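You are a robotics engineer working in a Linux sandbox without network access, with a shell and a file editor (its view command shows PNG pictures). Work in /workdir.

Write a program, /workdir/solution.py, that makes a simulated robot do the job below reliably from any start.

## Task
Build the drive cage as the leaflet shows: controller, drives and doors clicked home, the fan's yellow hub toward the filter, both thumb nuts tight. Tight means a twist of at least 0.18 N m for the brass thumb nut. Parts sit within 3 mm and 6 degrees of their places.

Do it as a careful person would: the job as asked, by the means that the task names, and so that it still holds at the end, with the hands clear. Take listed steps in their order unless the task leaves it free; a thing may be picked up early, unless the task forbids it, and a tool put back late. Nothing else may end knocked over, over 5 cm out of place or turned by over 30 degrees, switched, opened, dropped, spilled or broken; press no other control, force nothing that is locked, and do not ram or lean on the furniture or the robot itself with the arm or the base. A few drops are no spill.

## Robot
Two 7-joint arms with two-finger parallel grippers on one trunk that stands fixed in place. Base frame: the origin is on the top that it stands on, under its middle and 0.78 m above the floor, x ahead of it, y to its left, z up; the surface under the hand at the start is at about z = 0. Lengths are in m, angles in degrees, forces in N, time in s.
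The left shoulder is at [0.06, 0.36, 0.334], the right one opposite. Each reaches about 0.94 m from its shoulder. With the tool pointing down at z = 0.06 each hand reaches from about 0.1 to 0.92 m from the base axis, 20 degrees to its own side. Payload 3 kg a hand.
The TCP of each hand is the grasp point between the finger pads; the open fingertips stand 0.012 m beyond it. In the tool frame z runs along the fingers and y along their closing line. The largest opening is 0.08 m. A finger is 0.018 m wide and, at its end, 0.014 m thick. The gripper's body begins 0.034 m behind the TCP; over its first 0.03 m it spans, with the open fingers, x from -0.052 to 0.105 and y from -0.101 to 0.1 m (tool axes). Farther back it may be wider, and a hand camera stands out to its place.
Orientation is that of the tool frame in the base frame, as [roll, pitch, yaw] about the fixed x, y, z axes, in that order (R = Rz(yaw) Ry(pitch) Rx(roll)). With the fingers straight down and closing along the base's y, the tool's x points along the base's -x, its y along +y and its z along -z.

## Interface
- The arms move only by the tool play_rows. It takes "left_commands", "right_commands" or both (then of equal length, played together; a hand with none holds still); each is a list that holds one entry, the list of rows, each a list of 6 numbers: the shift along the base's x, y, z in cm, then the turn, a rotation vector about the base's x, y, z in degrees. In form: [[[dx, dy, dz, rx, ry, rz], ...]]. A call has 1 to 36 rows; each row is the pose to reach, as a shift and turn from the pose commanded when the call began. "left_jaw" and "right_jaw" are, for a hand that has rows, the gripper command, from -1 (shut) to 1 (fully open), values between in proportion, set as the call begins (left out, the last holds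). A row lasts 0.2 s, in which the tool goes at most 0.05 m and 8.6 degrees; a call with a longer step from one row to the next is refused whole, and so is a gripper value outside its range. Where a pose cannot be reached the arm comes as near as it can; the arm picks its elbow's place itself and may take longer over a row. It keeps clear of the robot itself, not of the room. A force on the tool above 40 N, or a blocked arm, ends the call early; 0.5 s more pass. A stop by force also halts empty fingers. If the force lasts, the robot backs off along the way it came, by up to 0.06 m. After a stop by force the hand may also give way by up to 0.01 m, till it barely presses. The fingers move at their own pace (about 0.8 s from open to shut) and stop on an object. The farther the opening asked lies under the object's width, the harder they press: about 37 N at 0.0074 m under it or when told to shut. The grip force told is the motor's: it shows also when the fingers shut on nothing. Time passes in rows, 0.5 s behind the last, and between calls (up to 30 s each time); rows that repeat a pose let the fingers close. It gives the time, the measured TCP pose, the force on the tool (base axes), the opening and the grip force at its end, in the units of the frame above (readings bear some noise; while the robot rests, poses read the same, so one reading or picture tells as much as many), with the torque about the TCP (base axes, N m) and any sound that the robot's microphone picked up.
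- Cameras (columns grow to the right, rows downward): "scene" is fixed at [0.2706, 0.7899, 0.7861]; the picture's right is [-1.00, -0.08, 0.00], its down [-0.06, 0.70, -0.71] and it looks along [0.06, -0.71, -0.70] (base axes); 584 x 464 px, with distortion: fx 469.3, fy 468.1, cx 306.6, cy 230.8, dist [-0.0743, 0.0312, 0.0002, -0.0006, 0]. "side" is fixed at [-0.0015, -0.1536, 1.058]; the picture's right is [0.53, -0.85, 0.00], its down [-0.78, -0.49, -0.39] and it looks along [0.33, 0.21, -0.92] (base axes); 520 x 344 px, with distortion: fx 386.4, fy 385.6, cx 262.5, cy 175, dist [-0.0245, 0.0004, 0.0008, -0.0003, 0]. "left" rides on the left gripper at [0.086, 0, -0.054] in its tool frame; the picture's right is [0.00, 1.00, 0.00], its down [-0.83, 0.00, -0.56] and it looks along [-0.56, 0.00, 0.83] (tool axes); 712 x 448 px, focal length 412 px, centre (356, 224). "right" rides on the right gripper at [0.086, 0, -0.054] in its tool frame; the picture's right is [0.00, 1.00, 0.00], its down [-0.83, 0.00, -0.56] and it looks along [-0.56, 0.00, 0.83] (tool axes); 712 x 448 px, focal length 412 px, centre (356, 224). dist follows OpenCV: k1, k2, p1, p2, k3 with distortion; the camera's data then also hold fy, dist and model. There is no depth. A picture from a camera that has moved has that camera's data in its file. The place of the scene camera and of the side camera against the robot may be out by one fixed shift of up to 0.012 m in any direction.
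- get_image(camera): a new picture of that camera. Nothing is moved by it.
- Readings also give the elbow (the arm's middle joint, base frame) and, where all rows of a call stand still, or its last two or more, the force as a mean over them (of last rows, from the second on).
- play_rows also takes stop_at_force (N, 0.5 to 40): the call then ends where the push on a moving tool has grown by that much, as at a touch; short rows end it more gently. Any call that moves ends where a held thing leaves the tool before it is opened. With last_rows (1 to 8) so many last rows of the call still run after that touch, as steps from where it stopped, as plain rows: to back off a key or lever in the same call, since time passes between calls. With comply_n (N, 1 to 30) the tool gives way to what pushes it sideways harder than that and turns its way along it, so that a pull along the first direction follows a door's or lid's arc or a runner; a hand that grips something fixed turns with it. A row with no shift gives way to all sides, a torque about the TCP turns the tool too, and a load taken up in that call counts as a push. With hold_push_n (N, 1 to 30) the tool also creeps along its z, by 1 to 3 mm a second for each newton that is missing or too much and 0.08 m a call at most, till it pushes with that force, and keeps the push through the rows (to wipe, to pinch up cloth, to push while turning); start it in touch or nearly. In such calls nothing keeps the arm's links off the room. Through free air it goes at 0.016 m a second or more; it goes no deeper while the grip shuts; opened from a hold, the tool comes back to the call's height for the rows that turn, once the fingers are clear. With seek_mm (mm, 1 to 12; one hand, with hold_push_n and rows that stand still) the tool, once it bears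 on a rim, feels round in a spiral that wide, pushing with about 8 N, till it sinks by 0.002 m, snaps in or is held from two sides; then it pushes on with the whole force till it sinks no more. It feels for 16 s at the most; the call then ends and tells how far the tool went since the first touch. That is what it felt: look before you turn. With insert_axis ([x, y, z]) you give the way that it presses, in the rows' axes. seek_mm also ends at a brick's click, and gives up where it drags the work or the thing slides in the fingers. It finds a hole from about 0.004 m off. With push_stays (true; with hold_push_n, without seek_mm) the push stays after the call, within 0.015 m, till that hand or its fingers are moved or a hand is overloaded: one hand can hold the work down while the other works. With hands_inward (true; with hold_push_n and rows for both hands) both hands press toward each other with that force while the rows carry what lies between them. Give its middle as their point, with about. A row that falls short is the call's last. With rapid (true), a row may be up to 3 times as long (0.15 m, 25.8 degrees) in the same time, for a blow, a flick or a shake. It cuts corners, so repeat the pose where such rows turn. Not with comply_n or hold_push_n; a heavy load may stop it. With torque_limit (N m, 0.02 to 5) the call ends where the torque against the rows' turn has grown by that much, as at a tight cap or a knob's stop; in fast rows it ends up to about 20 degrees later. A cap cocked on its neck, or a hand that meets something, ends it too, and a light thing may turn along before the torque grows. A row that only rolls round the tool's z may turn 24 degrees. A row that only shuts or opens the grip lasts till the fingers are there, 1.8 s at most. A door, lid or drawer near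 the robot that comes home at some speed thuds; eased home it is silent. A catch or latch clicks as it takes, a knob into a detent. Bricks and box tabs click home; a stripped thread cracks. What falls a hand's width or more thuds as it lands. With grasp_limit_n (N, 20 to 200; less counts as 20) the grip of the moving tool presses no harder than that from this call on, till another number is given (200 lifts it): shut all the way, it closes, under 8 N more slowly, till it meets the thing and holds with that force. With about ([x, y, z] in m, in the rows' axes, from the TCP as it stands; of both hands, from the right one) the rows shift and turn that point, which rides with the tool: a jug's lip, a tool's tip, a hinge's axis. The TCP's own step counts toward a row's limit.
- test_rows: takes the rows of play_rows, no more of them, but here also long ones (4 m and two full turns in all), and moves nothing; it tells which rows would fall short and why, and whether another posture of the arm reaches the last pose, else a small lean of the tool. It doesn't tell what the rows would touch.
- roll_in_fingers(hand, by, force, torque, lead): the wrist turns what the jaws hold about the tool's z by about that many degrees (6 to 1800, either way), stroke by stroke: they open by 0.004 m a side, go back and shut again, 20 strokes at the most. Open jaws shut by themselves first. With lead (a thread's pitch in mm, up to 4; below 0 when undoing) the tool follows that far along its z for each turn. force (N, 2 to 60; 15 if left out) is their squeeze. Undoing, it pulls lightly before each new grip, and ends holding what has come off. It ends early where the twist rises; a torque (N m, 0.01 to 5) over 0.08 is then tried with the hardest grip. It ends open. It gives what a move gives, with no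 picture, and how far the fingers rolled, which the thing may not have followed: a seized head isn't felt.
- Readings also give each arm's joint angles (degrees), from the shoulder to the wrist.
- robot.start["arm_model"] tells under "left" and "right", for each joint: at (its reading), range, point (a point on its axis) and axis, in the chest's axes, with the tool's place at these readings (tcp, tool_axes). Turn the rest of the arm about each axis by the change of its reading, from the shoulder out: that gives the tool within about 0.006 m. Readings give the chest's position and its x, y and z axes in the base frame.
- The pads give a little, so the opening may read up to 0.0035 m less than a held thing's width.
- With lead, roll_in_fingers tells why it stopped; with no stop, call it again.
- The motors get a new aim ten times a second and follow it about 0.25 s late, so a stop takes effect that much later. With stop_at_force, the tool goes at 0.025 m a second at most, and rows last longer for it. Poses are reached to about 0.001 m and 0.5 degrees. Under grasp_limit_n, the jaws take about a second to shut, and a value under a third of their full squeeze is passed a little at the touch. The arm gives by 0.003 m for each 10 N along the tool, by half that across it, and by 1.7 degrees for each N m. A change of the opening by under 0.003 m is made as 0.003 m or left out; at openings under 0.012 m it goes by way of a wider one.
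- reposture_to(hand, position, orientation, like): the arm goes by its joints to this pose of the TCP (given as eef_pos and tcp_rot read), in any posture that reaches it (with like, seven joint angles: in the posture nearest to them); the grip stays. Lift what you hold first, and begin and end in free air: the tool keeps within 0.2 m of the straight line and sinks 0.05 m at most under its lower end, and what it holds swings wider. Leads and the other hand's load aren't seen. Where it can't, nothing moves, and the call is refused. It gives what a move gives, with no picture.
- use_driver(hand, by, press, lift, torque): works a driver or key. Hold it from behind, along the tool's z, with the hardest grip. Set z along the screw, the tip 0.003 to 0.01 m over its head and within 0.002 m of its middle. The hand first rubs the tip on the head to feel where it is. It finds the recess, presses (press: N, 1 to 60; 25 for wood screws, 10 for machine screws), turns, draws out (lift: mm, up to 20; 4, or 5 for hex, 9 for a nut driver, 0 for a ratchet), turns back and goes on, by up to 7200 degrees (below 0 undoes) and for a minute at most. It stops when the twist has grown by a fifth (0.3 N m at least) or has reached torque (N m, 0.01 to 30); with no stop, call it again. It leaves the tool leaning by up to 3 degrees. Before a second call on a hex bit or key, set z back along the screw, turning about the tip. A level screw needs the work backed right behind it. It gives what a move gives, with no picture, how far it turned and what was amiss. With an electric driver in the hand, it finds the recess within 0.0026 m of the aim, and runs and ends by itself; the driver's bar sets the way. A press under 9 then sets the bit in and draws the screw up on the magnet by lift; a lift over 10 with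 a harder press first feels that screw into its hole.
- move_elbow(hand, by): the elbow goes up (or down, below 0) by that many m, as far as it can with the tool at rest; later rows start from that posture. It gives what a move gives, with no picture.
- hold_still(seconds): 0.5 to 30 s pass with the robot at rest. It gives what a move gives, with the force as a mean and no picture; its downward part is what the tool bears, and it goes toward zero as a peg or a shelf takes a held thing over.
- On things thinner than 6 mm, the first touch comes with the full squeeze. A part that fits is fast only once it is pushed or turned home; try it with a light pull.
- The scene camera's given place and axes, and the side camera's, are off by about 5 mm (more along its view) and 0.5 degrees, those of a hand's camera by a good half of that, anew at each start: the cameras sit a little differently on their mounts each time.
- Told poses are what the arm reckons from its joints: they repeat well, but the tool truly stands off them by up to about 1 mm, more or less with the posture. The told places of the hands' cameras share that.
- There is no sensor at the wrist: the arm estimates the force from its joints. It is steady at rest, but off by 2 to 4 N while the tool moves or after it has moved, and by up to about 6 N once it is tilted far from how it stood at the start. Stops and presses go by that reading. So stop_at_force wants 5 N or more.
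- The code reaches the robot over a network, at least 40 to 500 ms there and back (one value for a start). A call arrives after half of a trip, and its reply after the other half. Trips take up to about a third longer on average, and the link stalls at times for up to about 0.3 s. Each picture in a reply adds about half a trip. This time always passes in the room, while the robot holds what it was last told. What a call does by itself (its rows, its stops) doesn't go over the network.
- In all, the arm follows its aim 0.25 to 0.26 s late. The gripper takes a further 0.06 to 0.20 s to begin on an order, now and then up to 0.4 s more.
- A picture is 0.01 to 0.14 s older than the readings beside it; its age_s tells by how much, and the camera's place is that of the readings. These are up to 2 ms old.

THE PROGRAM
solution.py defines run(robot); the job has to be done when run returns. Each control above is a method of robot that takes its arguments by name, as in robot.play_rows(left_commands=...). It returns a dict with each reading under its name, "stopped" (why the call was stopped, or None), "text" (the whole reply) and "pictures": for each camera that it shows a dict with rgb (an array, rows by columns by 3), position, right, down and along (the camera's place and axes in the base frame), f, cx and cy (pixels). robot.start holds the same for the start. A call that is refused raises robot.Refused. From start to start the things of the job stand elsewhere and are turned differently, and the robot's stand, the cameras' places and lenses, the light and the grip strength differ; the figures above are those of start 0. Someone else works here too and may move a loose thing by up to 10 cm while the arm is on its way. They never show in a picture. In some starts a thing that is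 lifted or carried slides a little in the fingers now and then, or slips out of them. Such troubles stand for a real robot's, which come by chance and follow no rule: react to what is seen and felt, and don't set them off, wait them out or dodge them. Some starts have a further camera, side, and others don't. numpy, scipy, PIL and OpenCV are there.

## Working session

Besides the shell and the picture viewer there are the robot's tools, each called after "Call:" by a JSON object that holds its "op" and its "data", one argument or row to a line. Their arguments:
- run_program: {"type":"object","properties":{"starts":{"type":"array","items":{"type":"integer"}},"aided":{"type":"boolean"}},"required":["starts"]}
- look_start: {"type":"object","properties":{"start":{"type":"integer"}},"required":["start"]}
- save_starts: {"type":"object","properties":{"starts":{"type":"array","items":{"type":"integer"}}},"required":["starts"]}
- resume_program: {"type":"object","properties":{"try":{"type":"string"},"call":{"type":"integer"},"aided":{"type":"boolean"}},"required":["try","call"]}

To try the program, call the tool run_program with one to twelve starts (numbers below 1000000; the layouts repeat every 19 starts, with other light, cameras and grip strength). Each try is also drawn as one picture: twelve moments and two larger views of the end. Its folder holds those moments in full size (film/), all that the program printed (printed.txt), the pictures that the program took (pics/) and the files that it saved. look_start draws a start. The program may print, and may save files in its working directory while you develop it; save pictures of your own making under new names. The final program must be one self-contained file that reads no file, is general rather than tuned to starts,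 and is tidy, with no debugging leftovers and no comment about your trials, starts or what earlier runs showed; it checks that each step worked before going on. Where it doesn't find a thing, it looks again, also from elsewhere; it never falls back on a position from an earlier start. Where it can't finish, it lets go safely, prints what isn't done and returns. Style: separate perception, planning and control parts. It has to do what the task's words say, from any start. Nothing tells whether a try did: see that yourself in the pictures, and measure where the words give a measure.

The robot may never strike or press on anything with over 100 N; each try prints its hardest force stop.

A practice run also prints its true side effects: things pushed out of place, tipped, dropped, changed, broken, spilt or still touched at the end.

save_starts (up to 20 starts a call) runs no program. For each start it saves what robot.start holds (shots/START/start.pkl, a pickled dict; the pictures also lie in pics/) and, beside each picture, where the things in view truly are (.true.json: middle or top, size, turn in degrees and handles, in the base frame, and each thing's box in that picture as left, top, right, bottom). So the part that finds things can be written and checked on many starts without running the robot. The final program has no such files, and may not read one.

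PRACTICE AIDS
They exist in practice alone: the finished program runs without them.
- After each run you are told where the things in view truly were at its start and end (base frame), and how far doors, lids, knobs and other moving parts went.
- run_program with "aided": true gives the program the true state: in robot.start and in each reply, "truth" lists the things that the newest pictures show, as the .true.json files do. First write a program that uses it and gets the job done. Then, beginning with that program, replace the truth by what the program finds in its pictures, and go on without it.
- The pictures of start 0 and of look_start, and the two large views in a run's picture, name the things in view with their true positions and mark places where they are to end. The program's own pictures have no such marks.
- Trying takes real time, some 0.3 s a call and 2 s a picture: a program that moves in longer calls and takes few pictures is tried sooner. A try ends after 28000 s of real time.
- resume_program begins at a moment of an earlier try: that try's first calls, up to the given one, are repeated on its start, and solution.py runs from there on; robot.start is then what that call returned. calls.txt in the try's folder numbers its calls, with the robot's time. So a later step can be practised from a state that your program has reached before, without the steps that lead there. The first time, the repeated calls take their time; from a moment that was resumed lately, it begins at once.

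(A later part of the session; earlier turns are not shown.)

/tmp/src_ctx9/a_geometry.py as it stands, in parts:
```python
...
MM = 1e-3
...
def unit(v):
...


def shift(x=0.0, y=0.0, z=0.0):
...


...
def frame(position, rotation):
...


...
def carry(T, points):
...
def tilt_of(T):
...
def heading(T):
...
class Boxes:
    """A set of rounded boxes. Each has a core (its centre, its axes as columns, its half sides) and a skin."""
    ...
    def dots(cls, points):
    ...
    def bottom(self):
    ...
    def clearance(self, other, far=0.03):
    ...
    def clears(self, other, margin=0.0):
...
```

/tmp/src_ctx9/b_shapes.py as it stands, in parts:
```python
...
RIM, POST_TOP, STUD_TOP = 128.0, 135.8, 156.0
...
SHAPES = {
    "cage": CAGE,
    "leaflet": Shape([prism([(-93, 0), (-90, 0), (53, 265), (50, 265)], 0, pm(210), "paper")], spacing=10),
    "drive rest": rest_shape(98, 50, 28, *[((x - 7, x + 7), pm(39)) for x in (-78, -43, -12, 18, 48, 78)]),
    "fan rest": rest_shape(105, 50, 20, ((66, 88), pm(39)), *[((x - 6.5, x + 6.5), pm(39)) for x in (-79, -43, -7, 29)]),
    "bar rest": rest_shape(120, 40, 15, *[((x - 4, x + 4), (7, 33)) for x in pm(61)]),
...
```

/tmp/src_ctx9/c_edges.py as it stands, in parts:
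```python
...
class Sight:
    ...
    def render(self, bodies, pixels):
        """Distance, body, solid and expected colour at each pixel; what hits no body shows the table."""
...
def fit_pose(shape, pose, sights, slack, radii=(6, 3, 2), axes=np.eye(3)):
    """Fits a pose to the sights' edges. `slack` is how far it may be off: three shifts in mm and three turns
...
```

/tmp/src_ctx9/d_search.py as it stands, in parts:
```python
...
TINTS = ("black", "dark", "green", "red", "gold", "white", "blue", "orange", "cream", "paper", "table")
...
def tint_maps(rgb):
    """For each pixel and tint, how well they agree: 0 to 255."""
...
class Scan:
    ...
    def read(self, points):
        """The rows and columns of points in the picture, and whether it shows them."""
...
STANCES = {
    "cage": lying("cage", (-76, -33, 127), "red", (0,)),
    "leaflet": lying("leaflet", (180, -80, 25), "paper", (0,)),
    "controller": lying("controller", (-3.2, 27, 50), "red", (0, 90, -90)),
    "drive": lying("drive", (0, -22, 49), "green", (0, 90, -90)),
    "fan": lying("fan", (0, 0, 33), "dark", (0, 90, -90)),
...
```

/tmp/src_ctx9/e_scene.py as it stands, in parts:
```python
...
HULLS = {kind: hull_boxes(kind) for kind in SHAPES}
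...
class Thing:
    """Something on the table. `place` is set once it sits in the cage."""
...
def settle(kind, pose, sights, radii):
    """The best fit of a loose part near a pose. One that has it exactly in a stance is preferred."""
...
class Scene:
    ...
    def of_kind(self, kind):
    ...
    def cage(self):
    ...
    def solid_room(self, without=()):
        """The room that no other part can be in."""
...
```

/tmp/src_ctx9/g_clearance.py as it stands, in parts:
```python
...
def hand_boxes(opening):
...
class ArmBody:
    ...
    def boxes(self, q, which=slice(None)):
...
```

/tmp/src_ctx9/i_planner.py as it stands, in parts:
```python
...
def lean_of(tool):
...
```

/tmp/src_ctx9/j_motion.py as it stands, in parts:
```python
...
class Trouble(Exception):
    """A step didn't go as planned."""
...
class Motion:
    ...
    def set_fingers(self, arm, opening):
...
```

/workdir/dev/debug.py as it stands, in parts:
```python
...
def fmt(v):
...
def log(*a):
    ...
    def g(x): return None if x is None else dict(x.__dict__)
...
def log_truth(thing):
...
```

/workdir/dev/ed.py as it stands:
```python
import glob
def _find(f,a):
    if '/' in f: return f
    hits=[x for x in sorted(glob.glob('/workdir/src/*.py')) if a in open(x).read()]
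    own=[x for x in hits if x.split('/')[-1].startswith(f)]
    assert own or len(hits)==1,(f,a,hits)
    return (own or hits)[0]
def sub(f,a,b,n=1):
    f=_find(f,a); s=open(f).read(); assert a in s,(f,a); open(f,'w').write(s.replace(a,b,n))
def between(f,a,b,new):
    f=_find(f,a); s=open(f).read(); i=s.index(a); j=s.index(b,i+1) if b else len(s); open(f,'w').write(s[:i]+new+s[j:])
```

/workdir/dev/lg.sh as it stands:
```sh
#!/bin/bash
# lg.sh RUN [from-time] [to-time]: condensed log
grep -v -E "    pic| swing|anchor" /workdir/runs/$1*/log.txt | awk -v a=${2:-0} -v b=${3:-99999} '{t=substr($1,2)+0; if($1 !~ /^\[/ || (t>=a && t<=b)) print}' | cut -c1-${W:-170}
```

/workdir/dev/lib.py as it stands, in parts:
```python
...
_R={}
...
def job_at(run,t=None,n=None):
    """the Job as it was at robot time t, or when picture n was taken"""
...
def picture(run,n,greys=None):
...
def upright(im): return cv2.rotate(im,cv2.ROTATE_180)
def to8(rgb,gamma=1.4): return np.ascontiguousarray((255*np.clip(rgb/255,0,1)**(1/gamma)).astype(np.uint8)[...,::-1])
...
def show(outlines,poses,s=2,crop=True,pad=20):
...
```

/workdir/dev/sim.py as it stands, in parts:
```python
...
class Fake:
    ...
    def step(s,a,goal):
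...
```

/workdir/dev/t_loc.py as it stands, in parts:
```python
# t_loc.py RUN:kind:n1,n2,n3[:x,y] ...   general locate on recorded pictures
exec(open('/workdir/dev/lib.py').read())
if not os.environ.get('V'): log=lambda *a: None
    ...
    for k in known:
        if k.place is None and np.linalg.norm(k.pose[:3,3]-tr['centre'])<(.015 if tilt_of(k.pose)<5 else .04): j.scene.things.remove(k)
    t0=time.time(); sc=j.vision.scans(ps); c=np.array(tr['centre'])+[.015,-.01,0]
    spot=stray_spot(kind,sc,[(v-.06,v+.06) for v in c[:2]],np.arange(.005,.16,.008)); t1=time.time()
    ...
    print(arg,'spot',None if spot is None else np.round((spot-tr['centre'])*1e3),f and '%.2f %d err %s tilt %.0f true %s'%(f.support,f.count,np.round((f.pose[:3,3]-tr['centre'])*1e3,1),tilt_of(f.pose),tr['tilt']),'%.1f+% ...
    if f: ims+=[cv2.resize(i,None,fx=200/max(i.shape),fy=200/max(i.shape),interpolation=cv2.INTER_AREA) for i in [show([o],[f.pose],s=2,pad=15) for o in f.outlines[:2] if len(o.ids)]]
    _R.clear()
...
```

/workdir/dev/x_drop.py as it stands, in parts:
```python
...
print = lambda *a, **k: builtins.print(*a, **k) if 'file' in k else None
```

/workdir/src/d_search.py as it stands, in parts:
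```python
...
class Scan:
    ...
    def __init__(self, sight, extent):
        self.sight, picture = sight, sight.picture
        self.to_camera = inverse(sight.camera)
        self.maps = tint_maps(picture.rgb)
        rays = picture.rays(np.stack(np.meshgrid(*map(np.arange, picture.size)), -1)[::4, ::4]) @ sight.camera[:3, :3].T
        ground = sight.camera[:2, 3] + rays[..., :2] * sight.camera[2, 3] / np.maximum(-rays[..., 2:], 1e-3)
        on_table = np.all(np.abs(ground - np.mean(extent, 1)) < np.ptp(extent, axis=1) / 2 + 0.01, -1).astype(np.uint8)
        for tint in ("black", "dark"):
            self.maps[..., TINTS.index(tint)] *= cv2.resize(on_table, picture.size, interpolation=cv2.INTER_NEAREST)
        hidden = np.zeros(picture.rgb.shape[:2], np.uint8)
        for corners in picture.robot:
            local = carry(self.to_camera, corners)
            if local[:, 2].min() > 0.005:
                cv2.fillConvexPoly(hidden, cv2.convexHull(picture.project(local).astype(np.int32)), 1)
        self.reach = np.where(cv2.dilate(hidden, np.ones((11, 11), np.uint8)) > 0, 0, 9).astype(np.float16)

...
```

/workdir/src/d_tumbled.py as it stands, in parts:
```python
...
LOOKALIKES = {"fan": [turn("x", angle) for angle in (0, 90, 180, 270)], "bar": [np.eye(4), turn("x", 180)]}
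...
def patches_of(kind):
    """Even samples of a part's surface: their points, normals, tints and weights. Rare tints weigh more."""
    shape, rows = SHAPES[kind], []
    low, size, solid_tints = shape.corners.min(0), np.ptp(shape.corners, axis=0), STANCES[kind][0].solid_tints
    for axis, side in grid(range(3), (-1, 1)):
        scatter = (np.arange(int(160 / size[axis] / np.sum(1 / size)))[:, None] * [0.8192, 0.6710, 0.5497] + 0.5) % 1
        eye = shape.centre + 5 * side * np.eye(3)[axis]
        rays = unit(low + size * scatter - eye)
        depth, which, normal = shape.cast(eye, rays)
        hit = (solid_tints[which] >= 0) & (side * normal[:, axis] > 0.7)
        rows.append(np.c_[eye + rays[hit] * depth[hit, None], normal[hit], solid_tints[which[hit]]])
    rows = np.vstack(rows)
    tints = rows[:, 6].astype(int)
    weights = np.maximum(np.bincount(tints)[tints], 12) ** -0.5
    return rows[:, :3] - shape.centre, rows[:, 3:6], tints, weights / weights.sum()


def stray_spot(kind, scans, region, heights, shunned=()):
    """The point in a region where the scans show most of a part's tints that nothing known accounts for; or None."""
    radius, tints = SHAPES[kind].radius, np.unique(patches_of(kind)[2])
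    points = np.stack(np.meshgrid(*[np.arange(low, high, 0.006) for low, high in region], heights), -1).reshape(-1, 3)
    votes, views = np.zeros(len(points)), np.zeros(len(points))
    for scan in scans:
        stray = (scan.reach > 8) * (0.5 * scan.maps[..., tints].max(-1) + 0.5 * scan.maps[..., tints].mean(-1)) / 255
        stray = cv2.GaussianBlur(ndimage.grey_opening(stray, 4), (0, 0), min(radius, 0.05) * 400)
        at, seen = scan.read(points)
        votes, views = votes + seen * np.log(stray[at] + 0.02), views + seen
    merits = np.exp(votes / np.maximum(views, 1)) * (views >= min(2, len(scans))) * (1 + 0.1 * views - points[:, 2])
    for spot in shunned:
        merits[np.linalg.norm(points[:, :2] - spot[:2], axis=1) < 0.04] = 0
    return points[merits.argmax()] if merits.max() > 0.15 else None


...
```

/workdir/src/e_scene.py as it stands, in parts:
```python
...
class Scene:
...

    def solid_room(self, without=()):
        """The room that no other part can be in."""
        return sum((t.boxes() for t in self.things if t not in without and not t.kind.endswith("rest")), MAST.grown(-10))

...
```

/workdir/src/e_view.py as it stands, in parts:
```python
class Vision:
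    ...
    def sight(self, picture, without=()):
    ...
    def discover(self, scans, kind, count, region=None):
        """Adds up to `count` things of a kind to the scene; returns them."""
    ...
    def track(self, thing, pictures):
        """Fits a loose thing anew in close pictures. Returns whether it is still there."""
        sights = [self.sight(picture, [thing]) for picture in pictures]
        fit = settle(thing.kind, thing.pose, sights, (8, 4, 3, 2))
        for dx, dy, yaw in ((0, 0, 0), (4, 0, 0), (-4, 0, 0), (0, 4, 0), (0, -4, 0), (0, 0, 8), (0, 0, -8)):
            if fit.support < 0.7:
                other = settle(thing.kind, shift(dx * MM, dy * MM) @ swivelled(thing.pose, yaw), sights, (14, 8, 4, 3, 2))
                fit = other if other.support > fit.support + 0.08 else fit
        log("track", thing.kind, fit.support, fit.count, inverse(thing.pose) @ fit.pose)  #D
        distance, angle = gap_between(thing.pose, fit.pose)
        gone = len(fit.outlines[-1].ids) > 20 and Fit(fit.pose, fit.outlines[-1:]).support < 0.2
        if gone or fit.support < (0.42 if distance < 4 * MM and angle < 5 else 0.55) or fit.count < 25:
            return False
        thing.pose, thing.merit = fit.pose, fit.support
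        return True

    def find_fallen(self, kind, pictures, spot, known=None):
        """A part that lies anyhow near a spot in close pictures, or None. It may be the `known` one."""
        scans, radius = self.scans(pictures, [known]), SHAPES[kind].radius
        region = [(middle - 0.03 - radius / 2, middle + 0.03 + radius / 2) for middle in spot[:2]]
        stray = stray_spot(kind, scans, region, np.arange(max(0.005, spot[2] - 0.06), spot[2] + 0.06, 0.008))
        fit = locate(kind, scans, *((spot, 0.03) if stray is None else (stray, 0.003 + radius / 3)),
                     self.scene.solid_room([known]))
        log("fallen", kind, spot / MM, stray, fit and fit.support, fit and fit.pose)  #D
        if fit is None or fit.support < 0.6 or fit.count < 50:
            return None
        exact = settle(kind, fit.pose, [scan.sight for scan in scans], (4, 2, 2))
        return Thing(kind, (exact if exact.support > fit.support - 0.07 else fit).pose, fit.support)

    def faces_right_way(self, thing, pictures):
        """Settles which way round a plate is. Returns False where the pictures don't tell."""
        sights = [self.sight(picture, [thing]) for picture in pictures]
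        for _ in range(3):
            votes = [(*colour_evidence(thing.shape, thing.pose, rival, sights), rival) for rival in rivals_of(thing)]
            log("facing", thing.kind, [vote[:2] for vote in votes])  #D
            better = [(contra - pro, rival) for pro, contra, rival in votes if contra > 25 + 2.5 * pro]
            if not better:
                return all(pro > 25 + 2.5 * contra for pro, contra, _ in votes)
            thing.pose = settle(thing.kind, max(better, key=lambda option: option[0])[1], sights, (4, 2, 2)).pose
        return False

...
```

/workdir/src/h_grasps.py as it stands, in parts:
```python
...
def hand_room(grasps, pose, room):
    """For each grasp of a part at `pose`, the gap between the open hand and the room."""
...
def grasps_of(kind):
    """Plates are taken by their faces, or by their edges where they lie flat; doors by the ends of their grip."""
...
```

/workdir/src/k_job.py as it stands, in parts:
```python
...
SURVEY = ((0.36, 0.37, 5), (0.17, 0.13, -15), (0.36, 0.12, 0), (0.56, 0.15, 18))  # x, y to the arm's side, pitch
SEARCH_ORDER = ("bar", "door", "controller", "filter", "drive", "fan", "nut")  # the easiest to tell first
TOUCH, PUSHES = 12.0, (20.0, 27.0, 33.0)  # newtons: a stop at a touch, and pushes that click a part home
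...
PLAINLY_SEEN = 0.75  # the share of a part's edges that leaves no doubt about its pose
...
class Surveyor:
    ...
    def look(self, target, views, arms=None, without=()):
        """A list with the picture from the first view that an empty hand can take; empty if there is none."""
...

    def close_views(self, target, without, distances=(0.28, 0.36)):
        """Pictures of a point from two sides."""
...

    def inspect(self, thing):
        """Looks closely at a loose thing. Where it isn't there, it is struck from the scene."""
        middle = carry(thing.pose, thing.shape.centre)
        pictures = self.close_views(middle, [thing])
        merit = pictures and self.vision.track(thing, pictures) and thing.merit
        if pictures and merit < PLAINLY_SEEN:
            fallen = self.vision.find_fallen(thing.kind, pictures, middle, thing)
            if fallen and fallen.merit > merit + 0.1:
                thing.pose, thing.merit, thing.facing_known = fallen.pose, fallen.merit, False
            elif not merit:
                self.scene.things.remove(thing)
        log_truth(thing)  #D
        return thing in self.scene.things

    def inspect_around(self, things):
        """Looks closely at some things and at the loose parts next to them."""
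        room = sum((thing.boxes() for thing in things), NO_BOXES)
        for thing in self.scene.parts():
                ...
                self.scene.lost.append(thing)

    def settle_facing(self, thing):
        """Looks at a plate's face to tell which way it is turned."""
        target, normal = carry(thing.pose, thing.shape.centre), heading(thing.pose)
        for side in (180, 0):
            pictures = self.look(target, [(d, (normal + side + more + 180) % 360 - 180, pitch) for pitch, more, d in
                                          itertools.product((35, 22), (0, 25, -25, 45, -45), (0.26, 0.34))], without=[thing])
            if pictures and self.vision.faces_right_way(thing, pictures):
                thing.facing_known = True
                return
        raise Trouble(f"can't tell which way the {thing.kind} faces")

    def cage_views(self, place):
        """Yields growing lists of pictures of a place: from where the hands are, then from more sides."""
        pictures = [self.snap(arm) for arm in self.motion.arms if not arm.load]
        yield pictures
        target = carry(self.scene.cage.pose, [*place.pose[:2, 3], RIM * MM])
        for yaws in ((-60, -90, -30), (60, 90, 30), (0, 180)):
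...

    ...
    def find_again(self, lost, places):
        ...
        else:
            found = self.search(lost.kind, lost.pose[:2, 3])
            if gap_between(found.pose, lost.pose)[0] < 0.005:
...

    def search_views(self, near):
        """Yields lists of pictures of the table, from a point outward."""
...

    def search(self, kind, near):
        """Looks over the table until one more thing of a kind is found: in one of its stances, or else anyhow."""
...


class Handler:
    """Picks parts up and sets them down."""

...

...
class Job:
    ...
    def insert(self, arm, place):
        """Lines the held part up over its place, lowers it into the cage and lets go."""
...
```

View /workdir/v/a.png

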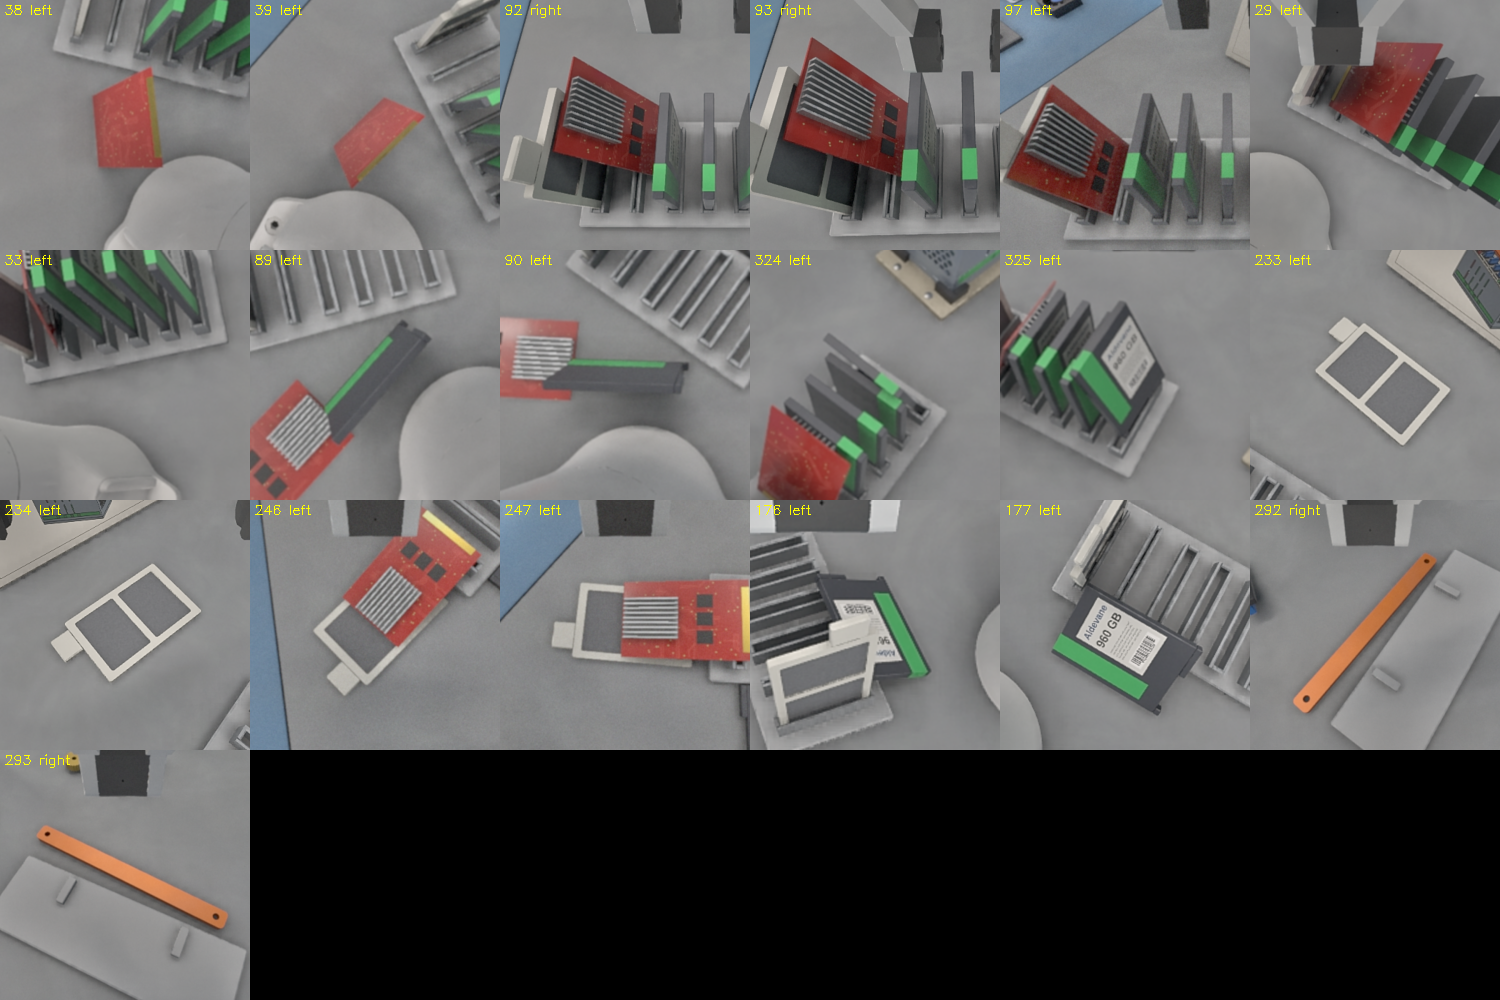

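```bash
cd /workdir && export OMP_NUM_THREADS=1; python3 dev/t_loc.py 037_start17:controller:92,93 037_start18:controller:97,98 037_start16:controller:29,30 037_start16:drive:324,325:262,271 037_start15:drive:89,90:170,387 037_start15:controller:38,39 2>&1 | cut -c1-200; W=190 dev/lg.sh 037_start18 95 375 | grep -v "truth" | sed -E 's/np.int64//g' | grep -E "SABO|found|fallen|facing|TROUBLE|pick" | head -40 | cut -c1-150
```

```text
037_start17:controller:92,93 spot [ 27.  14. -54.] None 0.3+2.0 s
037_start18:controller:97,98 spot [-15. -16. -57.] None 0.2+1.7 s
037_start16:controller:29,30 spot None None 0.2+1.5 s
037_start16:drive:324,325:262,271 spot [-39. -10. -58.] None 0.2+1.6 s
037_start15:drive:89,90:170,387 spot [ -3. -10. -29.] None 0.2+1.3 s
037_start15:controller:38,39 spot [  9. -10. -48.] 0.41 239 err [-16.9   0.9  -9.1] tilt 81 true 166 0.2+1.4 s
[107 199] SABOTAGE controller high 0.11 [-5.78 14.19] [-3.26 -0.5 ]
[117 203] TROUBLE DROPPED
[137 213] fallen controller [323. 293.  65.] [0.33 0.3  0.06] None None
[147 222] fallen controller [359. 311.   5.] None None None
[152 224] facing controller [((10), (192))]
[152 224] facing controller [((229), (7))]
[152 224] found controller 0.17 <313.5 279.6 63.1|0.0 0.0 -167.2>
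[158 232] fallen controller [313.55 279.61  63.03] [0.33 0.29 0.05] None None
[167 238] fallen controller [ 263. -217.   17.] [ 0.21 -0.28  0.05] 0.22 <254.9 -329.5 67.3|1.9 3.0 83.0>
[178 246] fallen controller [425. 239.   5.] None None None
[192 256] fallen controller [ 437. -127.    5.] [ 0.43 -0.12  0.01] None None
[206 266] fallen controller [ 299. -235.    5.] [ 0.24 -0.29  0.01] 0.07 <227.0 -331.3 96.3|128.6 0.3 86.5>
[215 275] fallen controller [281.  71.   5.] None None None
[225 282] fallen controller [611. -61.   5.] [ 0.58 -0.08  0.01] None None
[238 291] fallen controller [ 239. -451.    5.] [ 0.24 -0.39  0.06] None None
[247 299] fallen controller [ 281. -565.   65.] [ 0.27 -0.63  0.01] 0.16 <268.1 -626.5 49.8|-133.3 -16.3 -70.9>
[259 306] fallen controller [ 443. -169.   65.] [ 0.43 -0.12  0.01] None None
[268 313] fallen controller [ 203. -565.   65.] [ 0.24 -0.63  0.01] 0.22 <231.0 -602.2 93.6|-149.3 -2.9 -91.7>
[282 323] fallen controller [365. 353.   5.] [0.37 0.33 0.04] None None
[293 330] fallen controller [ 623. -109.    5.] [ 0.6  -0.07  0.02] None None
[304 339] fallen controller [401. 329.  65.] [0.35 0.31 0.07] None None
[321 349] fallen controller [443. 203.   5.] None None None
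[333 356] fallen controller [383. 245.   5.] [0.34 0.3  0.03] 0.17 <339.2 273.5 84.4|-94.5 4.1 -143.7>
[344 363] fallen controller [575. -91.  53.] [ 0.59 -0.08  0.03] None None
[356 369] fallen controller [707.  35.   5.] None None None
[366 376] fallen controller [ 407. -301.    5.] [ 0.4  -0.24  0.01] 0.87 <419.7 -268.5 68.1|-73.5 29.0 179.6>
[370 377] facing controller [((0), (262)), ((154), (188)), ((22), (281))]
[370 378] facing controller [((251), (0)), ((39), (24)), ((262), (6))]
[375 379] facing controller [((1541), (0)), ((1049), (977)), ((1674), (95))]
[375 379] TROUBLE can't tell which way the controller faces
```

```bash
cd /workdir && cat > /tmp/e.py <<'EOF'
import sys; sys.path.insert(0,'/workdir/dev')
from ed import *
between('d_tumbled','def stray_spot',None,'''class Strays(Scan):
    """A scan that also tells how badly each pixel agrees with what is known to be there: 0 to 1."""

    def __init__(self, sight, extent):
        super().__init__(sight, extent)
        size = sight.picture.size
        pixels = np.stack(np.meshgrid(*[np.arange(1, side, 3) for side in size]), -1)
        depth, body, _, colour = (a.reshape(pixels.shape[:2] + a.shape[1:])
                                  for a in sight.render(sight.others, pixels.reshape(-1, 2)))
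        expected = tint_maps(colour.astype(np.float32))
        expected[np.isin(body, [i for i, (shape, _) in enumerate(sight.others) if shape is SHAPES["leaflet"]])] = 255
        expected = cv2.resize(ndimage.maximum_filter(expected, (3, 3, 1)), size, interpolation=cv2.INTER_NEAREST)
        self.strange = (1 - np.minimum(self.maps, expected).max(-1) / 255) * np.where(self.on_table, 1.0, 0.4)
        depth = cv2.resize(np.minimum(depth + 2 * MM, 9).astype(np.float32), size, interpolation=cv2.INTER_NEAREST)
        self.reach = np.minimum(self.reach, depth)


def stray_votes(scans, tint, points, blur):
    """How well the scans agree that something unknown of a tint is at each point: 0 to 1."""
    votes, views = np.zeros(len(points)), np.zeros(len(points))
    for scan in scans:
        stray = cv2.GaussianBlur(ndimage.grey_opening(scan.strange * scan.maps[..., tint] / 255, 3), (0, 0), blur)
        at, seen = scan.read(points)
        votes, views = votes + seen * np.log(stray[at] + 0.01), views + seen
    return np.exp(votes / np.maximum(views, 1)) * (views / len(scans)) ** 2


def lattice(ranges, pitch):
    return np.stack(np.meshgrid(*[np.arange(low, high, pitch) for low, high in ranges]), -1).reshape(-1, len(ranges))


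def stray_spot(kind, scans, region, shunned):
    """The point of a region where the scans show most of a part's tints that nothing known accounts for; or None."""
    points, blur = lattice([*region, (0.004, 0.09)], 0.008), min(SHAPES[kind].radius, 0.05) * 300
    tints, mark = np.unique(patches_of(kind)[2]), STANCES[kind][0].mark_tint
    merits = sum(stray_votes(scans, tint, points, blur) * (1.0 if tint == mark else 0.4) for tint in tints)
    for spot in shunned:
        merits[np.linalg.norm(points[:, :2] - spot[:2], axis=1) < 0.05] = 0
    best = np.argmax(merits * (1 - 3 * points[:, 2]))
    return points[best] if merits[best] > 0.15 else None


def likeness(kind, turns, middles, scans, spot):
    """How many more pixels speak for than against a part in each of some poses near a spot."""
    points, normals, tints, weights = patches_of(kind)
    points, normals = points @ turns.transpose(0, 2, 1) + middles[:, None], normals @ turns.transpose(0, 2, 1)
    total = -20 * np.maximum(0, -points[..., 2].min(1) - 2 * MM)  # nothing sinks into the table
    for scan in scans:
        eye, (at, seen) = scan.sight.camera[:3, 3], scan.read(points)
        shown = np.maximum(0, np.sum(normals * unit(eye - middles)[:, None], -1)) * seen * weights
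        agreement = 0.75 * scan.tint(at, tints) + 0.25 * np.max([scan.tint(at, t) for t in np.unique(tints)], 0)
        nearness = np.sum((eye - spot) ** 2) / np.sum((eye - middles) ** 2, 1)
        total += (shown * (agreement + 0.65 * scan.strange[at] - 1.0)).sum(1) * nearness / len(scans)
    return total


def first_guesses(kind, scans, guess, random):
    """Turns and middles of poses at random: some near a guess, and some with a sample on a stray of its tint."""
    shape, (points, _, tints, _) = SHAPES[kind], patches_of(kind)
    spot, reach = carry(guess, shape.centre), 0.04 + shape.radius
    turns = [Rotation.from_rotvec(0.3 * random.normal(size=(1200, 3))).as_matrix() @ guess[:3, :3]]
    middles = [spot + 0.013 * random.normal(size=(1200, 3))]
    room = lattice([*np.c_[spot - reach, spot + reach][:2], (0.002, max(0.13, spot[2] + 0.06))], 0.004)
    for tint in np.unique(tints):
        votes = stray_votes(scans, tint, room, 1.5) ** 3 + 1e-9
        count = int(np.clip(3 * votes.sum(), 50, 1500))
        turns.append(Rotation.random(count, random).as_matrix())
        middles.append(random.choice(room, count, p=votes / votes.sum())
                       - np.einsum("nab,nb->na", turns[-1], random.choice(points[tints == tint], count)))
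    return np.vstack(turns), np.vstack(middles)


def tumbled_poses(kind, scans, guess):
    """Different poses in which a part looks like what the scans show, the best first. Many are tried at random,
    and the better ones are improved step by step."""
    shape, random = SHAPES[kind], np.random.default_rng(0)
    spot, (turns, middles) = carry(guess, shape.centre), first_guesses(kind, scans, guess, random)
    merits = likeness(kind, turns, middles, scans, spot)
    for count, size in zip((120, 100, 80, 60, 50, 40, 30, *[24] * 13), np.geomspace(1, 0.1, 20)):
        kept = []
        for index in np.argsort(-merits)[:600]:
            if len(kept) < count and not np.any((np.sum(turns[kept] * turns[index], (1, 2)) > 2.85) & (
                    np.linalg.norm(middles[kept] - middles[index], axis=1) < shape.radius / 5)):
                kept.append(index)
        steps = random.normal(size=(len(kept), 16, 6)) * size * (np.arange(16) > 0)[:, None]
        turns = Rotation.from_rotvec(0.25 * steps[..., 3:].reshape(-1, 3)).as_matrix() @ turns[kept].repeat(16, 0)
        middles = (middles[kept, None] + (0.003 + shape.radius / 10) * steps[..., :3]).reshape(-1, 3)
        merits = likeness(kind, turns, middles, scans, spot)
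    best = merits.reshape(-1, 16).argmax(1) + 16 * np.arange(len(kept))
    return [frame(middles[i], turns[i]) @ shift(*-shape.centre) for i in best[np.argsort(-merits[best])]]


def locate(kind, scans, guess, occupied):
    """The best fit of a part that lies anyhow near a guessed pose, or None."""
    shape, sights, best = SHAPES[kind], [scan.sight for scan in scans], (0.0, None)
    for pose in tumbled_poses(kind, scans, guess)[:10]:
        fit = fit_pose(shape, pose, sights, (6, 6, 6, 8, 8, 8), (10, 6, 4, 3, 2))
        merit = likeness(kind, fit.pose[None, :3, :3], carry(fit.pose, shape.centre)[None], scans, pose[:3, 3])[0]
        log("  tumbled", pose, merit * 100, fit.support, fit.count, fit.pose, HULLS[kind].at(fit.pose).clearance(occupied) / MM)  #D
        score = fit.support * fit.count / (fit.count + 100) * np.sqrt(max(merit, 0))
        if score > best[0] and merit > 0.01 and HULLS[kind].at(fit.pose).clears(occupied, -8 * MM):
            fit.pose, fit.merit = min((fit.pose @ T for T in LOOKALIKES.get(kind, [np.eye(4)])), key=tilt_of), merit
            best = score, fit
    return best[1]
''')
sub('d_search','''        for tint in ("black", "dark"):
            self.maps[..., TINTS.index(tint)] *= cv2.resize(on_table, picture.size, interpolation=cv2.INTER_NEAREST)
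''','''        self.on_table = cv2.resize(on_table, picture.size, interpolation=cv2.INTER_NEAREST)
        for tint in ("black", "dark"):
            self.maps[..., TINTS.index(tint)] *= self.on_table
''')
between('e_view','    def find_fallen','    def faces_right_way','''    def strays(self, pictures, without=()):
        return [Strays(self.sight(picture, without), self.scene.extent) for picture in pictures]

    def find_fallen(self, kind, pictures, guess, known=None):
        """A part that lies anyhow near a guessed pose in close pictures, or None. It may be the `known` one."""
        scans = self.strays(pictures, [known])
        fit = locate(kind, scans, guess, self.scene.solid_room([known]))
        log("fallen", kind, guess, fit and (fit.support, fit.count, fit.merit), fit and fit.pose)  #D
        if fit is None or fit.support < 0.6 or fit.count < 50:
            return None
        exact = settle(kind, fit.pose, [scan.sight for scan in scans], (4, 2, 2))
        return Thing(kind, (exact if exact.support > fit.support - 0.07 else fit).pose, fit.support)

''')
between('/workdir/dev/t_loc.py','    t0=time.time(); sc','    if f: ims','''    t0=time.time(); sc=j.vision.strays(ps); c=np.array(tr['centre'])+[.015,-.01,0]
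    spot=stray_spot(kind,sc,j.scene.extent,[]); t1=time.time(); lost=[l for l in j.scene.lost if l.kind==kind]
    guess=shift(*c) if not lost or os.environ.get('G') else frame(c,lost[0].pose[:3,:3])
    f=locate(kind,sc,guess,j.scene.solid_room())
    print(arg,'spot',None if spot is None else np.round((spot-tr['centre'])*1e3),f and '%.2f %d m%.0f err %s tilt %.0f true %s'%(f.support,f.count,f.merit*100,np.round((f.pose[:3,3]-tr['centre'])*1e3,1),tilt_of(f.pose),tr['tilt']),'%.1f+%.1f s'%(t1-t0,time.time()-t1))
    if os.environ.get('S'): ims+=[upright(cv2.resize(to8(s.sight.picture.rgb*(.25+.75*s.strange*(s.reach>0))[...,None]),None,fx=.5,fy=.5,interpolation=cv2.INTER_AREA)) for s in sc]; continue
''')
EOF
python3 /tmp/e.py; cat > dev/loc_cases.txt <<'EOF'
036_start3:drive:65,66:492,171
037_start17:controller:92,93
037_start18:controller:97,98
037_start16:controller:29,30
037_start16:drive:324,325:262,271
037_start15:drive:89,90:170,387
037_start15:controller:38,39
037_start14:drive:176,177:210,307
037_start14:filter:233,234
037_start14:bar:292,293
EOF
export OMP_NUM_THREADS=1; xargs -P2 -n5 python3 dev/t_loc.py < dev/loc_cases.txt 2>&1 | cut -c1-200
```

```text
037_start15:drive:89,90:170,387 spot [  5.   4. -30.] 0.18 108 m4 err [-26.4 -16.1  14.5] tilt 131 true 90 0.4+2.4 s
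037_start15:controller:38,39 spot [  5.  -8. -49.] 0.80 539 m7 err [-0.4 -0.5 -1.5] tilt 166 true 166 0.5+2.5 s
037_start14:drive:176,177:210,307 spot [-27.  16. -16.] 0.95 821 m14 err [ 0.4  0.4 -0.9] tilt 91 true 90 0.4+2.6 s
037_start14:filter:233,234 spot None None 0.4+1.7 s
037_start14:bar:292,293 spot [-12.  64.   0.] 1.00 967 m20 err [ 1.  -0.5  0.6] tilt 2 true 0 0.3+2.6 s
036_start3:drive:65,66:492,171 spot [ 27.  14. -16.] 0.94 840 m12 err [0.6 0.2 0.2] tilt 110 true 110 0.4+2.7 s
037_start17:controller:92,93 spot [-15.  13. -47.] 0.95 414 m10 err [ 0.5 -0.1 -0.3] tilt 28 true 27 0.6+3.1 s
037_start18:controller:97,98 spot [-20.  -8. -42.] 0.98 278 m5 err [ 0.5  0.6 -0.2] tilt 15 true 14 0.5+2.9 s
037_start16:controller:29,30 spot [ 17. -10. -45.] 0.59 150 m3 err [-0.1 -6.  15.5] tilt 20 true 25 0.5+2.5 s
037_start16:drive:324,325:262,271 spot None 0.87 425 m3 err [-1.1  0.1 -0.3] tilt 20 true 20 0.4+2.3 s
```

```bash
cd /workdir && python3 - <<'EOF'
import sys; sys.path.insert(0,'/workdir/dev')
from ed import *
sub('d_tumbled','''        self.strange = (1 - np.minimum''','''        expected[..., TINTS.index("table")] &= ~self.maps[..., TINTS.index("white")]
        self.strange = (1 - np.minimum''')
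sub('d_tumbled','''        expected[..., TINTS.index("table")] &= ~self.maps[..., TINTS.index("white")]
''','''        table, white = TINTS.index("table"), TINTS.index("white")
        expected[..., table] = np.minimum(expected[..., table], 255 - self.maps[..., white])
''')
EOF
export OMP_NUM_THREADS=1; python3 dev/t_loc.py 037_start14:filter:233,234 037_start16:controller:29,30,33 037_start16:controller:33,34 | cut -c1-200; V=1 python3 dev/t_loc.py 037_start15:drive:89,90:170,387 | head -4 | cut -c1-200;  S=1 python3 dev/t_loc.py 037_start15:drive:89,90:170,387 037_start16:controller:29,30 037_start14:filter:233,234 037_start16:drive:324,325:262,271 >/dev/null
```

```text
037_start14:filter:233,234 spot [14. 49.  1.] None 0.4+1.9 s
037_start16:controller:29,30,33 spot None None 0.7+3.2 s
037_start16:controller:33,34 spot None None 0.5+2.1 s
[0 2]   tumbled <167.4 382.2 58.0|110.5 19.9 -166.1> 4.64 0.58 228 <169.8 385.1 38.5|96.0 20.1 -169.6> -15.07
[0 2]   tumbled <137.1 381.8 80.7|-145.9 67.1 148.2> 2.84 0.12 84 <140.3 379.1 81.4|-116.1 67.9 174.1> -18.31
[0 3]   tumbled <136.7 378.9 64.5|158.3 58.5 88.7> 3.44 0.11 73 <138.9 379.8 52.9|132.3 63.6 57.2> -12.51
[0 3]   tumbled <138.3 377.4 69.8|-160.1 68.3 132.6> 2.48 0.14 91 <140.9 376.8 67.7|-121.4 63.6 169.1> -13.16Traceback (most recent call last):
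  File "/workdir/dev/t_loc.py", line 17, in <module>
    f=locate(kind,sc,guess,j.scene.solid_room())
  File "/workdir/src/d_tumbled.py", line 126, in locate
    log("  tumbled", pose, merit * 100, fit.support, fit.count, fit.pose, HULLS[kind].at(fit.pose).clearance(occupied) / MM)  #D
    ~~~^^^^^^^^^^^^^^^^^^^^^^^^^^^^^^^^^^^^^^^^^^^^^^^^^^^^^^^^^^^^^^^^^^^^^^^^^^^^^^^^^^^^^^^^^^^^^^^^^^^^^^^^^^^^^^^^^^^^^
  File "debug", line 11, in log
    else: tr=max(tr,key=lambda t:min([np.linalg.norm(k.pose[:3,3]-t['centre']) for k in known]+[1]))
BrokenPipeError: [Errno 32] Broken pipe
Exception ignored on flushing sys.stdout:
BrokenPipeError: [Errno 32] Broken pipe
```

View /workdir/v/a.png

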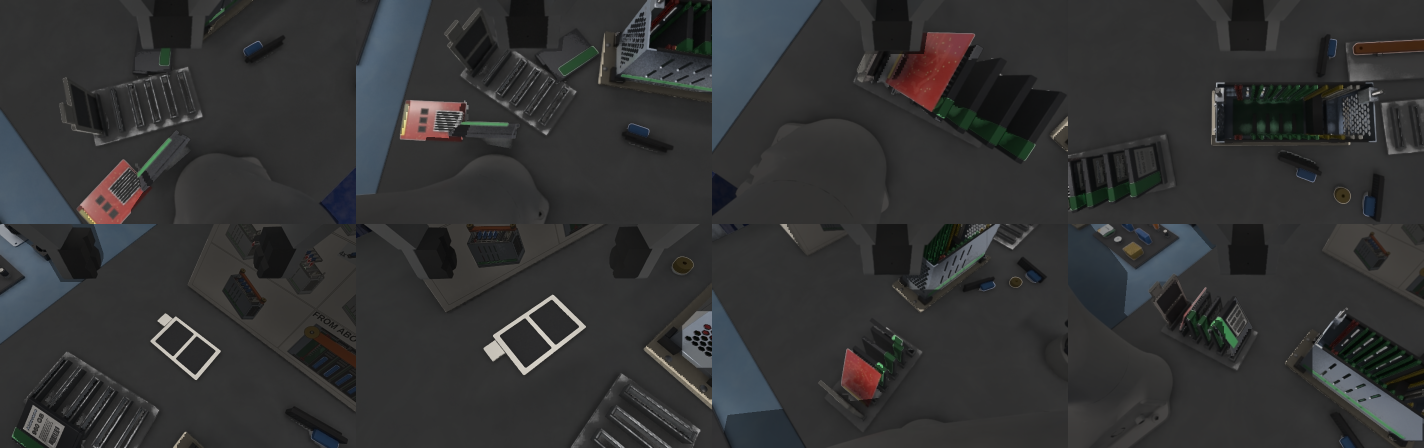

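```bash
cd /workdir && cat > /tmp/e.py <<'EOF'
import sys; sys.path.insert(0,'/workdir/dev')
from ed import *
sub('d_tumbled','''        table, white = TINTS.index("table"), TINTS.index("white")
        expected[..., table] = np.minimum(expected[..., table], 255 - self.maps[..., white])
''','''        table, white, dark = map(TINTS.index, ("table", "white", "dark"))
        expected[..., table] = np.minimum(expected[..., table], 255 - self.maps[..., [white, dark]].max(-1))
''')
sub('d_tumbled','''    tints = rows[:, 6].astype(int)
''','''    rows = rows[(kind != "filter") | (rows[:, 6] == TINTS.index("white"))]  # its mesh may look like the table
    tints = rows[:, 6].astype(int)
''')
sub('e_view','''    def faces_right_way(self, thing, pictures):
        """Settles which way round a plate is. Returns False where the pictures don't tell."""''','''    def faces_right_way(self, thing, pictures, surely=True):
        """Settles which way round a plate is: by a clear lead, or else by any. Returns False where the pictures don't
        tell."""''')
sub('e_view','''        sights = [self.sight(picture, [thing]) for picture in pictures]
        for _ in range(3):
            votes''','''        sights = [self.sight(picture, [thing]) for picture in pictures]
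        lead, factor = (25, 2.5) if surely else (10, 1.2)
        for _ in range(3):
            votes''')
sub('e_view','contra > 25 + 2.5 * pro]','contra > lead + factor * pro]')
sub('e_view','all(pro > 25 + 2.5 * contra for','all(pro > lead + factor * contra for')
between('k_job','    def close_views','    def inspect(self','''    def close_views(self, target, without, distances=(0.28, 0.36), sides=SIDES[:2]):
        """Pictures of a point from some sides, each given by its headings and pitches."""
        return [picture for yaws, pitches in sides for picture in self.look(
            target, [(d, yaw, pitch) for pitch, d, yaw in itertools.product(pitches, distances, yaws)], without=without)]

    def all_round(self, target):
        """Pictures of a point from all sides that the hands get to, with the fingers out of the way."""
        for arm in self.motion.arms:
            if not arm.load:
                self.motion.set_fingers(arm, 0.08)
        return self.close_views(target, self.scene.things, sides=SIDES)

''')
between('k_job','    def inspect(self','    def inspect_around','''    def inspect(self, thing):
        """Looks closely at a loose thing. Where it isn't there, it is struck from the scene."""
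        middle = carry(thing.pose, thing.shape.centre)
        pictures = self.close_views(middle, [thing])
        merit = pictures and self.vision.track(thing, pictures) and thing.merit
        if pictures and merit < PLAINLY_SEEN:
            pictures += self.close_views(middle, [thing], sides=SIDES[2:])
            fallen = self.vision.find_fallen(thing.kind, pictures, thing.pose, thing)
            if fallen and fallen.merit > merit + 0.1:
                thing.pose, thing.merit, thing.facing_known = fallen.pose, fallen.merit, False
            elif not merit:
                self.scene.things.remove(thing)
        log_truth(thing)  #D
        return thing in self.scene.things

''')
between('k_job','    def settle_facing','    def cage_views','''    def settle_facing(self, thing):
        """Looks at a plate's faces to tell which way it is turned."""
        target, normal, pictures = carry(thing.pose, thing.shape.centre), heading(thing.pose), []
        for side in (180, 0):
            pictures += self.look(target, [(d, (normal + side + more + 180) % 360 - 180, pitch) for pitch, more, d in
                                           itertools.product((35, 22), (0, 25, -25, 45, -45), (0.26, 0.34))], without=[thing])
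            if pictures and self.vision.faces_right_way(thing, pictures[-1:]):
                break
        else:
            if not self.inspect(thing):
                self.scene.lost.append(thing)
                raise Trouble("it isn't where it was")
            self.vision.faces_right_way(thing, pictures + self.all_round(target), surely=False)
        thing.facing_known = True

''')
sub('k_job','found = self.search(lost.kind, lost.pose[:2, 3])','found = self.search(lost.kind, lost.pose[:2, 3], self.scene.landing(lost))')
between('k_job','    def search(self, kind, near):','class Handler','''    def search(self, kind, near, guess=None):
        """Looks over the table until one more thing of a kind is found: in one of its stances, or else lying anyhow,
        at a guessed pose or wherever its tints show."""
        scene, vision, guesses, examined = self.scene, self.vision, [] if guess is None else [guess], []
        for pictures in filter(None, self.search_views(np.array(near))):
            for thing in vision.discover(vision.scans(pictures), kind, 1):
                log("found", kind, thing.merit, thing.pose)  #D
                if (kind == "cage" or len(pictures) > 1 and vision.track(thing, pictures) and thing.merit > PLAINLY_SEEN
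                        or self.inspect(thing)):
                    log_truth(thing)  #D
                    return thing
            if kind != "cage" and (spot := stray_spot(kind, vision.strays(pictures), scene.extent, examined)) is not None:
                examined.append(spot)
                guesses.append(shift(*spot))
            while guesses:
                guess = guesses.pop(0)
                close = self.all_round(guess[:3, 3])
                if close and (thing := vision.find_fallen(kind, close, guess)):
                    scene.things.append(thing)
                    log_truth(thing)  #D
                    return thing
        raise Trouble(f"the {kind} can't be found")


''')
sub('k_job','''SEARCH_ORDER =''','''SIDES = (((-40, -70, -10, -100), (25, 10, -10)), ((40, 70, 100, 10), (25, 10, -10)),
         ((0, 20, -20, 60, -60), (-5, -20)), ((110, -110, 85, -85, 140, -140), (35, 20)))
SEARCH_ORDER =''')
sub('e_scene','''    def solid_room(self, without=()):''','''    def landing(self, thing):
        """Where a thing would be if it came straight down: on the cage, or just over the table."""
        on_cage = not Boxes.dots(np.r_[thing.pose[:2, 3], 0.05][None]).clears(self.cage.boxes())
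        return shift(z=min(0.0, (RIM if on_cage else 12) * MM - thing.boxes().bottom())) @ thing.pose

    def solid_room(self, without=()):''')
sub('/workdir/dev/t_loc.py',"(.015 if tilt_of(k.pose)<5 else .04)","(.015 if tilt_of(k.pose)<5 and kind=='drive' else .05)")
EOF
python3 /tmp/e.py; export OMP_NUM_THREADS=1; (sed -n '4p;5p;9p' dev/loc_cases.txt; echo 037_start16:controller:29,33,34) | xargs -P2 -n2 python3 dev/t_loc.py 2>&1 | cut -c1-200
cat > /tmp/a.py <<'EOF'
exec(open('/workdir/dev/lib.py').read())
for run,t,kind in (('037_start14',1702,'filter'),('037_start18',1074,'drive')):
    j=job_at(run,t=t); _R.clear(); th=[t for t in j.scene.of_kind(kind) if t.place is None][0]; P=j.planner
    gs=[g for g in grasps_of(kind) if lean_of(th.pose@g.hold)<48]; gap=hand_room(gs,th.pose,P.room([th])); g=gs[gap.argmax()]
    print(kind,len(gs),np.sort(gap)[::-1][:4]*1e3,fmt(g.hold),'bottom',hand_boxes(g.opening).at(th.pose@g.hold).bottom()*1e3)
    print('  near',[(t.kind,round(t.boxes().clearance(th.boxes(),.1)*1e3)) for t in j.scene.things if t is not th and t.boxes().clearance(th.boxes(),.1)<.1])
    for z in (0,):
        T=shift(.5,0)@STANCES[kind][1].pose; gs=[g for g in grasps_of(kind) if lean_of(T@g.hold)<48]; b=np.array([hand_boxes(g.opening).at(T@g.hold).bottom()*1e3 for g in gs]); print('  free',sorted(set(np.round(b,1)))[::-1][:5])
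EOF
python3 /tmp/a.py; sed -n 1,30p src/g_clearance.py
```

```text
037_start16:controller:29,30 spot [ 17. -10. -45.] 0.53 151 m3 err [-0.7 -2.7  7.1] tilt 20 true 25 0.5+2.4 s
037_start16:drive:324,325:262,271 spot None 0.87 425 m3 err [-1.   0.1 -0.3] tilt 20 true 20 0.4+2.4 s
037_start14:filter:233,234 spot [14. 49.  1.] 0.98 835 m16 err [-0.7 -0.9  0.7] tilt 90 true 90 0.3+1.4 s
037_start16:controller:29,33,34 spot [-23.   6. -13.] 0.46 146 m2 err [ 0.2 -6.1 14.7] tilt 20 true 25 0.8+3.4 s
filter 78 [ 0.84  0.84 -0.16 -0.16] <-12.0 0.0 38.0|180.0 75.0 180.0> bottom 0.244665619035642
  near [('cage', 81), ('leaflet', 62), ('drive rest', 71)]
  free [np.float64(0.4), np.float64(-0.6), np.float64(-1.3), np.float64(-1.6), np.float64(-2.3)]
drive 78 [-24.71 -24.71 -24.97 -24.97] <-12.0 0.0 43.0|180.0 75.0 180.0> bottom 1.379866010024636
  near [('cage', 27), ('filter', 17), ('drive', 99), ('drive rest', 1)]
  free [np.float64(1.4), np.float64(0.4), np.float64(-0.3), np.float64(-0.6), np.float64(-1.3)]


PALM = Boxes.spanning((pm(22), pm(103), (-62, -34)), (pm(31), pm(103), (-100, -62)), (pm(30), pm(92), (-152, -100)),
                      ((-52, -20), pm(19), (-88, -46)), ((71, 113), pm(15), (-88, -45)), ((20, 75), pm(11), (-95, -56)),
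                      (pm(45), pm(45), (-160, -98))).grown(3)


def finger_boxes(opening):
    face = opening / MM / 2
    return Boxes.spanning(*[(pm(width), (s * (face + inner), s * (face + outer)), span) for s in (-1, 1)
                            for width, inner, outer, span in ((9.2, 0, 14, (-6.5, 12.2)), (10, 2, 17, (-11, -6.5)),
                                                              (10.5, 2, 21.5, (-17, -11)), (10.5, 2, 26, (-36, -17)))])


def hand_boxes(opening):
    return PALM + finger_boxes(opening)


ROLLING = Boxes.spanning((pm(110), pm(110), (-100, -34)))  # the room that the hand sweeps as it rolls
PALM_SHAPE = Shape([Solid(corners / MM, "finger", plain=True) for corners in PALM.grown(-2).corners()])


class ArmBody:
    """The links of an arm as boxes, each with its margin."""

    def __init__(self, linkage):
        self.linkage = linkage
        points, axes = linkage.points, linkage.axes
        upward = axes[2] * np.sign(axes[2] @ (points[3] - points[0]))
        forward = axes[4] * np.sign(axes[4] @ (points[4] - points[3]))
```

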